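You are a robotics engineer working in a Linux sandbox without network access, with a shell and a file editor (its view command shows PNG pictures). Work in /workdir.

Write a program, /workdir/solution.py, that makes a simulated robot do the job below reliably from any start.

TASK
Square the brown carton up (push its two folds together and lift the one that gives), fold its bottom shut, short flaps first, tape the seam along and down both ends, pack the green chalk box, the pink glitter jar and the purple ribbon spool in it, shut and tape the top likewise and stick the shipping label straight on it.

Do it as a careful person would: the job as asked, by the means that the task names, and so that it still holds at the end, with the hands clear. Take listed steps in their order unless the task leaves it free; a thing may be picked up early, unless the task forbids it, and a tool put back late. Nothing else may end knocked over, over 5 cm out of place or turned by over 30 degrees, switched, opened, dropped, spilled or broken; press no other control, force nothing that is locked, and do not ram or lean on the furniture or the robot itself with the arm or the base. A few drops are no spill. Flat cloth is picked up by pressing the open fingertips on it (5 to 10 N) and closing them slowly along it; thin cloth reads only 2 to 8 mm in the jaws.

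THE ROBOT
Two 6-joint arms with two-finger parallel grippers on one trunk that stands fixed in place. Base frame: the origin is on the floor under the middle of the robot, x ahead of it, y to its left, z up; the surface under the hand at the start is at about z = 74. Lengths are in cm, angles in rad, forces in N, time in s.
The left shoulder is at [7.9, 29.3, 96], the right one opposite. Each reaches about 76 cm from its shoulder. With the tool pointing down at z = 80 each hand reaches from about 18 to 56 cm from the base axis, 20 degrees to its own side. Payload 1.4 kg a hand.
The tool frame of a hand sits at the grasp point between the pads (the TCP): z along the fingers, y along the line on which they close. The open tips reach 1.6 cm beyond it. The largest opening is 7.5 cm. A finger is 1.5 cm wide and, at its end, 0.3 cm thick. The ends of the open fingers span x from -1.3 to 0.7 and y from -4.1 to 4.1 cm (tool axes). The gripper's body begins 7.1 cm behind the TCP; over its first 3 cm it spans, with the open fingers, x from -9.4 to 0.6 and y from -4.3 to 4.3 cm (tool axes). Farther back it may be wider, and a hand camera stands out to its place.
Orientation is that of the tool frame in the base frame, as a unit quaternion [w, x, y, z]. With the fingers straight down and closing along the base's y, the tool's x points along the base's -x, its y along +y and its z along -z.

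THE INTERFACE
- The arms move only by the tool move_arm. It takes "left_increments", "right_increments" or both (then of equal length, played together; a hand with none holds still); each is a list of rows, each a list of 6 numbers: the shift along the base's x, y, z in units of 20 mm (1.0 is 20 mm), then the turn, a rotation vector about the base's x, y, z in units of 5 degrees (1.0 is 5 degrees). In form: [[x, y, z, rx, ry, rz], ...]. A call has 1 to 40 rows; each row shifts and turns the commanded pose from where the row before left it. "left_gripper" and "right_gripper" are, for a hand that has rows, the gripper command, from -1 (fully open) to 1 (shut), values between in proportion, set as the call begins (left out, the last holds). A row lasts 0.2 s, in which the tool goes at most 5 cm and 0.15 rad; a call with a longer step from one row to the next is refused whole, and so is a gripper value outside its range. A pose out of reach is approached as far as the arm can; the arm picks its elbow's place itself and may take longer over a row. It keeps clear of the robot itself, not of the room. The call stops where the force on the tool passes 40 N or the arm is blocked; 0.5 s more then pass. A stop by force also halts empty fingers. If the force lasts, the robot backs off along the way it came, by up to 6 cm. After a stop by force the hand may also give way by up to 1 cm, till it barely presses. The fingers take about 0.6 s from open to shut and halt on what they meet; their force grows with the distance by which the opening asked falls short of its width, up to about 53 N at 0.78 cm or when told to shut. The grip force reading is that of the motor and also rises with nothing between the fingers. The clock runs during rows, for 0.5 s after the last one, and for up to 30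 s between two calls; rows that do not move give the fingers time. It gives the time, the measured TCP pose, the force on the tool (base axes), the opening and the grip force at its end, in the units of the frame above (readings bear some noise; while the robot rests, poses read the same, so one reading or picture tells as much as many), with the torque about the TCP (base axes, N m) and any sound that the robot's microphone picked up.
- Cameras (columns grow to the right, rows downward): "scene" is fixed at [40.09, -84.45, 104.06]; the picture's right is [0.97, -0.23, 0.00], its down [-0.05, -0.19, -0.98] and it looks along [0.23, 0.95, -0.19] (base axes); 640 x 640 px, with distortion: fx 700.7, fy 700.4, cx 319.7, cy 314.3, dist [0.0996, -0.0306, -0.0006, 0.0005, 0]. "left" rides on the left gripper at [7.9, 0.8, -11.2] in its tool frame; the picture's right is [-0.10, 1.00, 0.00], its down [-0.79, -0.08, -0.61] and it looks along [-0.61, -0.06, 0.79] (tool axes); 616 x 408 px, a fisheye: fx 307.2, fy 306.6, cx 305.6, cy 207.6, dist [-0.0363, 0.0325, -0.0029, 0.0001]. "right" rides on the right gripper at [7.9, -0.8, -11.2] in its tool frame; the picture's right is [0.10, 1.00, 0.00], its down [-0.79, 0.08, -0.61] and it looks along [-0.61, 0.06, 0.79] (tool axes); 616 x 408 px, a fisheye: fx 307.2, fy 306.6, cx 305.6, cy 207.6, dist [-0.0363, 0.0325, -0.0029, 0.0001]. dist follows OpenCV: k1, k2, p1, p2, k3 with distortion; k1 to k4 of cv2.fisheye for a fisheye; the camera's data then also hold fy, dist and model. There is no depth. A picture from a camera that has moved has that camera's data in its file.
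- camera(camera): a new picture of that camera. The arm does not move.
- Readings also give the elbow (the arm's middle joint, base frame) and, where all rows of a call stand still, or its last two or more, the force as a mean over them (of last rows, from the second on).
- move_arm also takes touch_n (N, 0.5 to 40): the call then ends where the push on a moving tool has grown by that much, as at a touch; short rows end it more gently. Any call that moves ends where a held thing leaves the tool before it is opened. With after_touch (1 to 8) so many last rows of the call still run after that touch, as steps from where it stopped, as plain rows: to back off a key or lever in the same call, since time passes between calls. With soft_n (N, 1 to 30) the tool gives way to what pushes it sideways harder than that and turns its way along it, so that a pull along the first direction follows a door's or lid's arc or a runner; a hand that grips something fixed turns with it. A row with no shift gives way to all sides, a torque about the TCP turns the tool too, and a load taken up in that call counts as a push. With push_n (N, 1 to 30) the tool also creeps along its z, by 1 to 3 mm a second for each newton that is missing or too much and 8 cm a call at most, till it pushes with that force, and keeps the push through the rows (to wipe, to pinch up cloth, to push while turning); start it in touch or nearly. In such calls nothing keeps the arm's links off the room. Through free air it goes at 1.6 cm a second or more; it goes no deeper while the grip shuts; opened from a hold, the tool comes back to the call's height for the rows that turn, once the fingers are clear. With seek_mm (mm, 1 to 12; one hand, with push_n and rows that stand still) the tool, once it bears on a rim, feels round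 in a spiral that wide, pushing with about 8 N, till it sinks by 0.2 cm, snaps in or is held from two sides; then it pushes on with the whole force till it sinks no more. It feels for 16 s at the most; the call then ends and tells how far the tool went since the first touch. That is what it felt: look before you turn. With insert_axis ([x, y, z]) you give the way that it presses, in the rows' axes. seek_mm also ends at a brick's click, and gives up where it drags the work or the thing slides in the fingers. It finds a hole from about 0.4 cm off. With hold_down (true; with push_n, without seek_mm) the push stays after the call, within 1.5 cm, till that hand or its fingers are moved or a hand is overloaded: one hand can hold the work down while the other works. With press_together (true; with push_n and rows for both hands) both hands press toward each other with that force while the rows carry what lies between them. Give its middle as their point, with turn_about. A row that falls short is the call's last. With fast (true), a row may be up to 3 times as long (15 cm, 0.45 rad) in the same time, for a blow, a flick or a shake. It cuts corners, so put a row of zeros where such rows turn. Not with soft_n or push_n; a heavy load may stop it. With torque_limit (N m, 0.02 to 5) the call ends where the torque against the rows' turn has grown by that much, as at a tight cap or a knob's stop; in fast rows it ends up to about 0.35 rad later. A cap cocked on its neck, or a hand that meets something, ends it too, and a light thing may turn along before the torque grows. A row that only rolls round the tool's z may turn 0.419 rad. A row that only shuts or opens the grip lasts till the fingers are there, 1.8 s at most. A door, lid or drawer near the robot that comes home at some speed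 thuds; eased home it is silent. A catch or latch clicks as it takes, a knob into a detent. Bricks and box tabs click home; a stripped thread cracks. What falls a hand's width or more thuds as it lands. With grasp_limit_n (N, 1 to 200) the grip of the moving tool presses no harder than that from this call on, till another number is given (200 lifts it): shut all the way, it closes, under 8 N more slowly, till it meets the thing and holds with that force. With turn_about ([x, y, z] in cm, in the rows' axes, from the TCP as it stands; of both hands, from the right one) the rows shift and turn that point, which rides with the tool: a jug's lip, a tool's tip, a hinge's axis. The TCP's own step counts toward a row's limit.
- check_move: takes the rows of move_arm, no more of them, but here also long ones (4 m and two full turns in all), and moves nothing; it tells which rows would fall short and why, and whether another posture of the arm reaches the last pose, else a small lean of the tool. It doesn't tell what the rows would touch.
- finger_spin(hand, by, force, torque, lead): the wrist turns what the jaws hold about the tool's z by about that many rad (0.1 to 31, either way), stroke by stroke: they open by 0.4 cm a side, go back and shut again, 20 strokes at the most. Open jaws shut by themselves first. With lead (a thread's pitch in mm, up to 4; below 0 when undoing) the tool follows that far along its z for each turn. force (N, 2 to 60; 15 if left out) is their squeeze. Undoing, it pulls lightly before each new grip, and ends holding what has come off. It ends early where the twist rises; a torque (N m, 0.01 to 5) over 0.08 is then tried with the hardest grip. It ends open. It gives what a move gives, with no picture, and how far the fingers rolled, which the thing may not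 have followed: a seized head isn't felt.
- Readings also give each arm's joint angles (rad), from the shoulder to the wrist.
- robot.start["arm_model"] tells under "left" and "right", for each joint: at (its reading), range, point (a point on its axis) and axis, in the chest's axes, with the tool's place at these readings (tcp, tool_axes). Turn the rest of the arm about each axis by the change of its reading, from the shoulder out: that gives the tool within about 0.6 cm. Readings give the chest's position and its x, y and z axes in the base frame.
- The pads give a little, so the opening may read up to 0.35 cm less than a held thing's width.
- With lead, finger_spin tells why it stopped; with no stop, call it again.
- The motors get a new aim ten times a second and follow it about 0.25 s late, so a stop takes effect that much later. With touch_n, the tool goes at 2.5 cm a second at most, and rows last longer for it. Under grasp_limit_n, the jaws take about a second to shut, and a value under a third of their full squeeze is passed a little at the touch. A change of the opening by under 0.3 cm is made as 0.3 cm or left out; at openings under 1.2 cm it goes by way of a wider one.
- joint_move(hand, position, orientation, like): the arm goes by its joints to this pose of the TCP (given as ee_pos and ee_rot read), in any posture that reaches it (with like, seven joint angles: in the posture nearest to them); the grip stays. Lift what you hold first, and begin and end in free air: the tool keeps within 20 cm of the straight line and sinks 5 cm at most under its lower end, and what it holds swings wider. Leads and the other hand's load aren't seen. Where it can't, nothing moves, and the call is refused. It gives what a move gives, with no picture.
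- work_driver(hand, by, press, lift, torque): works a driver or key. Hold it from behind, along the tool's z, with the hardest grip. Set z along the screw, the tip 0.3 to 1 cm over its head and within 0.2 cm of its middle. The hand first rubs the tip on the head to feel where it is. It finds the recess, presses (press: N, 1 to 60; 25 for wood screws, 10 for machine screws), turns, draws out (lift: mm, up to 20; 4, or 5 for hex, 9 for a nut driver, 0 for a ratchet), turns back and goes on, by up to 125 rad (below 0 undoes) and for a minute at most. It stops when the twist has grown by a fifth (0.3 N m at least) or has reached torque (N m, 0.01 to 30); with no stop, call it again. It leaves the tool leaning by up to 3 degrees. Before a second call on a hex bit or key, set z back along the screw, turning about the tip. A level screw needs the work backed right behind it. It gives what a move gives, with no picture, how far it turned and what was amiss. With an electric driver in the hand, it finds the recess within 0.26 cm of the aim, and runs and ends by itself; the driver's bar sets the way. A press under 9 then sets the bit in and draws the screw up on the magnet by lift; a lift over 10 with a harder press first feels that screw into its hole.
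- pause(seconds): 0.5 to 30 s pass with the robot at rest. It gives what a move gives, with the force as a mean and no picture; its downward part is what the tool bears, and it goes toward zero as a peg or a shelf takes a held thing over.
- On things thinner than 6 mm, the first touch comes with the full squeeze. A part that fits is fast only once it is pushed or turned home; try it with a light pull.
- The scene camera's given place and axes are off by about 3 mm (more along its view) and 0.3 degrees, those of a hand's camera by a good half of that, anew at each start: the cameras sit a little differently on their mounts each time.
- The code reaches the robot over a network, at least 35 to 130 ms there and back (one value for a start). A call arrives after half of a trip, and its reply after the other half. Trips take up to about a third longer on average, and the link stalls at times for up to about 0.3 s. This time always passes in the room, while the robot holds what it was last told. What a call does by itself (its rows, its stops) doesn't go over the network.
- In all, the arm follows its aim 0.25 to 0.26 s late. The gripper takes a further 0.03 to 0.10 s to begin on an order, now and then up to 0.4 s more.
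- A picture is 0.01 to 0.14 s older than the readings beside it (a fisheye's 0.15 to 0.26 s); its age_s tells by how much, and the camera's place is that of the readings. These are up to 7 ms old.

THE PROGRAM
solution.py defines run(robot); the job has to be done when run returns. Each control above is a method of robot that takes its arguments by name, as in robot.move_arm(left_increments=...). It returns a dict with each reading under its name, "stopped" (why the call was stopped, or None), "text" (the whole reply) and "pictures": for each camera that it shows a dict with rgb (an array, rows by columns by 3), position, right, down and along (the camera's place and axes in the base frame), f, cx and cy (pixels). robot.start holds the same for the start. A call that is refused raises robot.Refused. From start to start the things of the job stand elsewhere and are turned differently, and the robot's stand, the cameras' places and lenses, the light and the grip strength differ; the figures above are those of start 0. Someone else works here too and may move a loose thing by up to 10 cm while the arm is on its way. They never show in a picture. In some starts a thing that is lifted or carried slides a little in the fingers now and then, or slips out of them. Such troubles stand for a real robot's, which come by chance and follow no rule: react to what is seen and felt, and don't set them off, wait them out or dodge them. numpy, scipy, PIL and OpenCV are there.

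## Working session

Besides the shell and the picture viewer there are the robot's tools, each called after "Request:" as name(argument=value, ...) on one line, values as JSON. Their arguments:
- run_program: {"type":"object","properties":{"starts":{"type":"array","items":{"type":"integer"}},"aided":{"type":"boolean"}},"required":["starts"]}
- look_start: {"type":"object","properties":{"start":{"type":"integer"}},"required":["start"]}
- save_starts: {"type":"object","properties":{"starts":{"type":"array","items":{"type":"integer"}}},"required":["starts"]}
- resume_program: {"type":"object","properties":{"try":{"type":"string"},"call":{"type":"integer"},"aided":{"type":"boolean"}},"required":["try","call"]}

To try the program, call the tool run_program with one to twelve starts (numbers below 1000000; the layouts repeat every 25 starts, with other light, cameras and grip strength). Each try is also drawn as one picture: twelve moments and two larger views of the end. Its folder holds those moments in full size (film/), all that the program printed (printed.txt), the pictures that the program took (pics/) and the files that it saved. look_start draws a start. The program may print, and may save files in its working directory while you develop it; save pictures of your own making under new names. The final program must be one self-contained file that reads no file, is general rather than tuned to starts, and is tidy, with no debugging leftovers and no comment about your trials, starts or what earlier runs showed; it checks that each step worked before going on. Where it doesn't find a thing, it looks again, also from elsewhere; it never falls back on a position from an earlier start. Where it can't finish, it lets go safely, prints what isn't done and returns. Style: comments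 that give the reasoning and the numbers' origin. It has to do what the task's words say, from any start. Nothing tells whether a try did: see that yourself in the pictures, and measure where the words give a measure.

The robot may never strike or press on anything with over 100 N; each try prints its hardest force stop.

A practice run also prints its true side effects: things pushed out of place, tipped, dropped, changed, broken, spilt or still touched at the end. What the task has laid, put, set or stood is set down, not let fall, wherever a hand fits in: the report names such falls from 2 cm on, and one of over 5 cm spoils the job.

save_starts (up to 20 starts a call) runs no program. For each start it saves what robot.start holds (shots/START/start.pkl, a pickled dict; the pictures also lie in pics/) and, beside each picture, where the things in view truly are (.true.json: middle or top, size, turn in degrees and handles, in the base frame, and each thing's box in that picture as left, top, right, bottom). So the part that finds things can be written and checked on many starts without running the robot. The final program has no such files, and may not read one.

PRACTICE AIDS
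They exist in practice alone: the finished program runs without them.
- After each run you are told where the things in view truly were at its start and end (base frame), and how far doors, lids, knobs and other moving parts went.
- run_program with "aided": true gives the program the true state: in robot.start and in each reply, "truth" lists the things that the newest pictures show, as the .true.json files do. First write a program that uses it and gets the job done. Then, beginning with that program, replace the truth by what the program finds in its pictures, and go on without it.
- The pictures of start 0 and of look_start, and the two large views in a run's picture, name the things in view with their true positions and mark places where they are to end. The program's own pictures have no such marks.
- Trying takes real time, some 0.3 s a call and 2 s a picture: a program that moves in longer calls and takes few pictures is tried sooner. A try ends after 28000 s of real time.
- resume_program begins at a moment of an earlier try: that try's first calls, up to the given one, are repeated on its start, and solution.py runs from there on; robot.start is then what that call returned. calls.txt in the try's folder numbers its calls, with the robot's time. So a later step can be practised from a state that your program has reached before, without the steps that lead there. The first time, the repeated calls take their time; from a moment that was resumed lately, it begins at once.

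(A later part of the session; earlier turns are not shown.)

View /workdir/view/a.png

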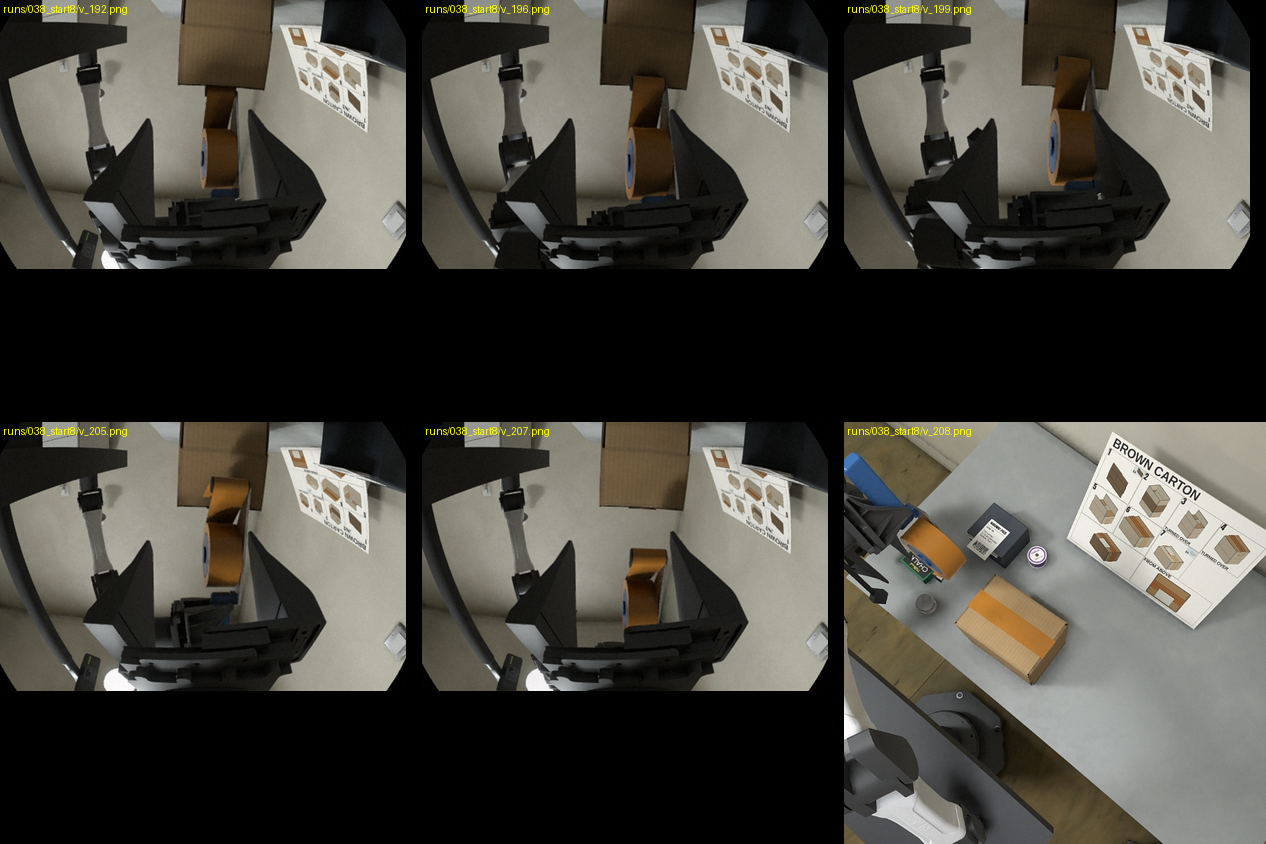

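```bash
cd /workdir; ls
```

```text
build.py
exp.py
lib0.py
pics
runs
shots
solution.py
src
start0
tools
view
```

```bash
cd /workdir; cat src/00_head.py src/10_arm.py
```

```text
"""Square, tape, pack, seal and label a shipping carton with two soft arms."""
import cv2
import numpy as np
from scipy.ndimage import gaussian_filter, map_coordinates
from scipy.optimize import least_squares
from scipy.spatial.transform import Rotation

TABLE = 74.0  # height of the work top, cm
SIDES = {"left": 1, "right": -1}  # the sign of y on each arm's side


class Trouble(Exception):
    """A step did not work and could not be made good."""


# ---------------------------------------------------------------- geometry

def vec(*values):
    return np.array(values, float)


X, Y, Z = np.eye(3)
DOWN = np.diag([-1.0, 1.0, -1.0])  # fingers down, closing along the base's y


def unit(v):
    v = np.asarray(v, float)
    return v / np.linalg.norm(v)


def exp(v):
    """Rotation matrix of a rotation vector (rad)."""
    return cv2.Rodrigues(np.asarray(v, float).copy())[0]


def log(R):
    return Rotation.from_matrix(R).as_rotvec()


def rot(axis, degrees):
    return exp(unit(axis) * np.radians(degrees))


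def sind(degrees):
    return np.sin(np.radians(degrees))


def cosd(degrees):
    return np.cos(np.radians(degrees))


def heading(v):
    return np.degrees(np.arctan2(v[1], v[0]))


def wrap(degrees, period=360.0):
    return (degrees + period / 2) % period - period / 2


def axes(z, x=None, y=None):
    """Tool orientation with the fingers along z, and x (or y) as near as can be to the one given."""
    z = unit(z)
    if x is not None:
        x = unit(x - z * (x @ z))
        return np.column_stack([x, np.cross(z, x), z])
    y = unit(y - z * (y @ z))
    return np.column_stack([np.cross(y, z), y, z])


class Pose:
    """A frame: origin p and axes R (columns). a @ b chains frames; a(points) maps points."""

    def __init__(self, p=(0, 0, 0), R=np.eye(3)):
        self.p, self.R = np.array(p, float), np.array(R, float)

    def __matmul__(self, other):
        return Pose(self(other.p), self.R @ other.R)

    def __call__(self, points):
        return np.asarray(points, float) @ self.R.T + self.p

    def __add__(self, shift):
        return Pose(self.p + shift, self.R)

    def inv(self):
        return Pose(-self.R.T @ self.p, self.R.T)

    def turned(self, R, about):
        return Pose(about + R @ (self.p - about), R @ self.R)

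    def toward(self, other, t):
        return Pose(self.p + t * (other.p - self.p), exp(t * log(other.R @ self.R.T)) @ self.R)


TIP = vec(-0.1, 0, 1.6)  # middle of the shut fingertips in the tool frame


def tip_at(point, R, tip=TIP):
    """The tool pose that has its fingertips (or another point of it) at point."""
    return Pose(point - R @ tip, R)


def flat(x, y, yaw, z=TABLE):
    return Pose((x, y, z), rot(Z, yaw))


# ---------------------------------------------------------------- the arms
# Link lengths and joint ranges are those of robot.start["arm_model"], reduced to
# the six joints that move: turret, shoulder, elbow, wrist pitch, wrist swing, roll.

UPPER, FORE, FORE_BEND = 26.4, np.hypot(24.5, 6.0), np.arctan2(6.0, 24.5)
WRIST, HAND, HAND_SIDE = 7.4, 16.63, 4.4
LOW = vec(-2.583, -1.536, 0.035, -1.536, 0.035, -2.059)
HIGH = vec(3.019, 2.059, 3.054, 1.536, 3.107, 2.059)
AHEAD = np.array([[0, 0, 1.0], [0, 1, 0], [-1, 0, 0]])  # the tool with a straight wrist
# The servos act as springs (N m/rad: force reading against lag) with dry friction
# (N m: lag at rest times stiffness). Both are fed forward.
STIFFNESS = vec(80, 80, 80, 10, 10, 10)
FRICTION = vec(0.33, 1.05, 0.8, 0.105, 0.095, 0.07)
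# Beyond the encoders the links bend (rad per N m) and have a little play (rad).
BENDING = np.radians([0.1, 0.11, 0.06, 0.45, 0.45, 0.45])
PLAY = np.radians([0.16, 0.04, 0.04, 0.03, 0.07, 0.0])
CAMERA = vec(7.9, 0, -11.2)  # about where a hand's camera sits in the tool frame


def inverse(side, pose):
    """Joint angles for a tool pose, and how far (rad) they are from any limit (< 0: no reach)."""
    g, R = SIDES[side], pose.R
    w = pose.p - HAND * R[:, 2] - HAND_SIDE * R[:, 0] - (6, 30 * g, 96)
    turret = np.arctan2(w[1], w[0])
    c, s = np.cos(turret), np.sin(turret)
    M = np.array([[c, s, 0], [-s, c, 0], [0, 0, 1]]) @ R @ AHEAD.T
    swing, roll = np.arcsin(np.clip(M[1, 0], -1, 1)), np.arctan2(-M[1, 2], M[1, 1])
    pitch = (np.arctan2(-M[2, 0], M[0, 0]) + np.pi / 2) % (2 * np.pi) - np.pi / 2
    r, h = np.hypot(w[0], w[1]) - 2 - WRIST * np.cos(pitch), w[2] + WRIST * np.sin(pitch)
    span = np.hypot(r, h)
    bend = np.arccos(np.clip((span ** 2 - UPPER ** 2 - FORE ** 2) / (2 * UPPER * FORE), -1, 1))
    shoulder = np.arctan2(r, h) - np.arctan2(FORE * np.sin(bend), UPPER + FORE * np.cos(bend))
    elbow = bend + FORE_BEND
    q = vec(-g * turret, shoulder, elbow, pitch + np.pi / 2 - shoulder - elbow,
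            np.pi / 2 + g * swing, -g * roll)
    return q, min((q - LOW).min(), (HIGH - q).min(), (UPPER + FORE - span) / 10)


def chain(side, q):
    """The tool pose, and a point on each joint's axis and its direction."""
    g = SIDES[side]
    out, across = vec(np.cos(q[0]), -g * np.sin(q[0]), 0), vec(g * np.sin(q[0]), np.cos(q[0]), 0)
    base = vec(6, 30 * g, 96)
    shoulder = base + 2 * out
    elbow = shoulder + UPPER * (np.sin(q[1]) * out + np.cos(q[1]) * Z)
    lean = q[1] + q[2] - FORE_BEND
    wrist = elbow + FORE * (np.sin(lean) * out + np.cos(lean) * Z)
    lean = q[1] + q[2] + q[3]
    ahead = np.sin(lean) * out + np.cos(lean) * Z
    up = np.cross(ahead, across)
    hub = wrist + WRIST * ahead
    z = np.sin(q[4]) * ahead - g * np.cos(q[4]) * across
    y0 = np.cross(up, z)
    x, y = -np.cos(q[5]) * up - g * np.sin(q[5]) * y0, np.cos(q[5]) * y0 - g * np.sin(q[5]) * up
    pose = Pose(hub + HAND * z + HAND_SIDE * x, np.column_stack([x, y, z]))
    return (pose, np.array([base, shoulder, elbow, wrist, hub, hub]),
            np.array([-g * Z, across, across, across, g * up, -g * z]))


def forward(side, q):
    return chain(side, q)[0]


def torques(side, q, force, point):
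    """Joint torques (N m) of a force (N, base axes) at a point of the tool (tool frame)."""
    pose, points, directions = chain(side, q)
    return (np.cross(pose(point) - points, force) * directions).sum(1) / 100


def own_weight(side, q):
    """Joint torques of the arm's own weight; rough masses, as they only scale BENDING."""
    pose, points, directions = chain(side, q)
    places = [points[1:3].mean(0), points[2:4].mean(0), points[3:5].mean(0), points[4],
              points[4] + 7 * pose.R[:, 2]]
    total = np.zeros(6)
    for carried_by, mass, place in zip((2, 3, 4, 4, 6), (1.4, 1.0, 0.45, 0.35, 0.75), places):
        moment = (np.cross(place - points, -9.81 * mass * Z) * directions).sum(1) / 100
        total[:carried_by] += moment[:carried_by]
    return total


class Arm:
    """One arm: what it is told, where it is meant to be, and how its readings err."""

    def __init__(self, side):
        self.side = side
        self.error = np.zeros(15)  # joint zeros (rad), hand mount (cm, rad), arm's foot (cm)
        self.told = None  # the robot's commanded pose
        self.aim = None  # where the tool is truly meant to be
        self.read = None  # joint readings at the last reply
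        self.way = np.zeros(6)  # way in which each joint last went, -1 to 1
        self.trim = np.zeros(6)  # what settling has added to the joint commands
        self.weight, self.weight_at = 0.0, np.zeros(3)  # N, and its place in the tool frame
        self.push, self.push_at = np.zeros(3), TIP  # force that the tool is to exert

    def load(self, q, push):
        return (torques(self.side, q, -self.weight * Z, self.weight_at)
                - torques(self.side, q, push, self.push_at))

    def flex(self, q, push):
        return BENDING * (own_weight(self.side, q) + self.load(q, push)) - PLAY * self.way

    def true_pose(self, q, flex, error=None):
        e = self.error if error is None else error
        return forward(self.side, q + e[:6] + flex) @ Pose(e[6:9], exp(e[9:12])) + e[12:]

    def where(self):
        return self.true_pose(self.read, self.flex(self.read, self.push))

    def joints(self, pose, push=None):
        """The readings at which the tool is truly at pose, and their margin to the limits."""
        e = self.error
        q, margin = inverse(self.side, (pose + -e[12:]) @ Pose(e[6:9], exp(e[9:12])).inv())
        reach = margin if q[2] < FORE_BEND + 0.6 else 1.0
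        q = q - e[:6] - self.flex(q, self.push if push is None else push)
        return q, min(reach, (q - LOW).min(), (HIGH - q).min())

    def command(self, q, push):
        """Joint commands that hold the readings q against friction and load."""
        return q + self.trim + (FRICTION * self.way - self.load(q, push)) / STIFFNESS


class Rig:
    """Moves both arms in true coordinates."""

    def __init__(self, robot):
        self.robot = robot
        self.arms = {side: Arm(side) for side in SIDES}
        self.take(robot.start)
        for side, arm in self.arms.items():
            arm.told, arm.aim = self.reading(side), arm.where()

    def reading(self, side):
        w, x, y, z = self.reply[side + "_ee_rot"]
        return Pose(self.reply[side + "_ee_pos"], Rotation.from_quat([x, y, z, w]).as_matrix())

    def take(self, reply):
        self.reply = reply
        for side, arm in self.arms.items():
            arm.read = inverse(side, self.reading(side))[0]

    def where(self, side):
        return self.arms[side].where()

    def aim(self, side):
        return self.arms[side].aim

    def gap(self, side):
        return self.reply[side + "_finger_gap"]

    def margin(self, side, pose):
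        return self.arms[side].joints(pose)[1]

    def play(self, paths, gaps=None, pushes=None, rest=0, **options):
        """Runs paths (side -> a pose for each row). gaps: jaw openings, cm. pushes: forces that
        the tools are to exert by the last row. Returns None, or why the robot stopped short."""
        count = max(len(path) for path in paths.values())
        told = {}
        for side, path in paths.items():
            arm = self.arms[side]
            first, last = arm.push, np.asarray((pushes or {}).get(side, arm.push), float)
            before, told[side] = arm.joints(arm.aim)[0], []
            for k in range(count + rest):
                push = first + (last - first) * min(1, (k + 1) / count)
                q = arm.joints(path[min(k, len(path) - 1)], push)[0]
                arm.way = np.clip(arm.way + (q - before) / 0.002, -1, 1)
                before = q
                told[side].append(forward(side, np.clip(arm.command(q, push), LOW + 0.015, HIGH - 0.015)))
            arm.aim, arm.push = path[-1], last
        return self.send(told, gaps, **options)

    def send(self, told, gaps=None, **options):
        rows = {side: [] for side in told}
        for poses in zip(*told.values()):
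            steps = {}
            for side, pose in zip(told, poses):
                arm = self.arms[side]
                steps[side] = np.r_[pose.p - arm.told.p, log(pose.R @ arm.told.R.T)]
                arm.told = pose
            # A row may go 5 cm and 0.15 rad at most; longer ones are split.
            parts = max(int(max(np.linalg.norm(s[:3]) / 4.9, np.linalg.norm(s[3:]) / 0.148)) + 1
                        for s in steps.values())
            for side, step in steps.items():
                rows[side] += [(np.r_[step[:3] / 2, np.degrees(step[3:]) / 5] / parts).tolist()] * parts
        for first in range(0, len(rows[side]), 40):
            call = dict(options)
            for side in told:
                call[side + "_increments"] = rows[side][first:first + 40]
                if gaps and gaps.get(side) is not None:
                    call[side + "_gripper"] = float(np.clip(1 - 2 * gaps[side] / 7.5, -1, 1))
            self.take(self.robot.move_arm(**call))
            why = self.reply["stopped"] or " ".join(
                str(text) for name, text in self.reply.items() if "out of reach" in name)
            if why:
                # The robot has moved its commanded pose back to the tool.
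                for side in told:
                    arm = self.arms[side]
                    arm.told, arm.trim, arm.way = self.reading(side), np.zeros(6), np.zeros(6)
                    arm.aim = arm.where()
                return why
        return None

    def line(self, side, *poses, speed=2.0, spin=0.1, start=None):
        """Straight path through poses, at speed cm and spin rad a row."""
        path, a = [], start or self.aim(side)
        for b in poses:
            n = int(np.ceil(max(np.linalg.norm(b.p - a.p) / speed, np.linalg.norm(log(b.R @ a.R.T)) / spin, 1)))
            path += [a.toward(b, k / n) for k in range(1, n + 1)]
            a = b
        return path

    def swing(self, side, pose, speed=3.5, spin=0.13, start=None):
        """Path on which the joints turn evenly: it never leaves their ranges."""
        a, b = inverse(side, start or self.aim(side))[0], inverse(side, pose)[0]
        fine = [forward(side, a + (b - a) * t) for t in np.linspace(0, 1, 9)]
        n = 8 * max(max(np.linalg.norm(v.p - u.p) / speed, np.linalg.norm(log(v.R @ u.R.T)) / spin)
                    for u, v in zip(fine, fine[1:]))
        n = max(1, int(np.ceil(n)))
        return [forward(side, a + (b - a) * k / n) for k in range(1, n)] + [pose]

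    def go(self, side, *poses, speed=2.0, spin=0.1, gap=None, push=None, **options):
        return self.play({side: self.line(side, *poses, speed=speed, spin=spin)}, {side: gap},
                         None if push is None else {side: push}, **options)

    def shift(self, side, by, **options):
        return self.go(side, self.aim(side) + np.asarray(by, float), **options)

    def grip(self, side, gap, **options):
        return self.play({side: [self.aim(side)]}, {side: gap}, rest=2, **options)

    def lag(self, side, point=TIP):
        """How far a point of the tool is from where it is meant to be."""
        return self.where(side)(point) - self.aim(side)(point)

    def settle(self, *sides, within=0.12, point=TIP, tries=3):
        """In free air: trims the joint commands till the tools are where they are meant to be."""
        for _ in range(tries):
            told = {}
            for side in sides:
                if np.linalg.norm(self.lag(side, point)) > within:
                    arm = self.arms[side]
                    q = arm.joints(arm.aim)[0]
                    miss = q - arm.read
                    way = np.where(np.abs(miss) > 0.0015, np.sign(miss), arm.way)
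                    # A joint that must go on is told to go farther; one that must turn back
                    # has its friction fed the other way, and keeps half of what it overshot.
                    arm.trim += np.where(np.abs(miss) > 0.0015, np.where(way * arm.way > 0, 1.0, 0.3), 0) * miss
                    arm.way = way
                    told[side] = [forward(side, np.clip(arm.command(q, arm.push), LOW + 0.015, HIGH - 0.015))] * 2
            if not told:
                break
            self.send(told)

    def look(self, name):
        """A picture, with a hand camera's place made good by the arm's calibration."""
        picture = self.robot.camera(camera=name)["pictures"][name]
        return View(picture, self.arms.get(name), self.reading(name) if name in SIDES else None)
```

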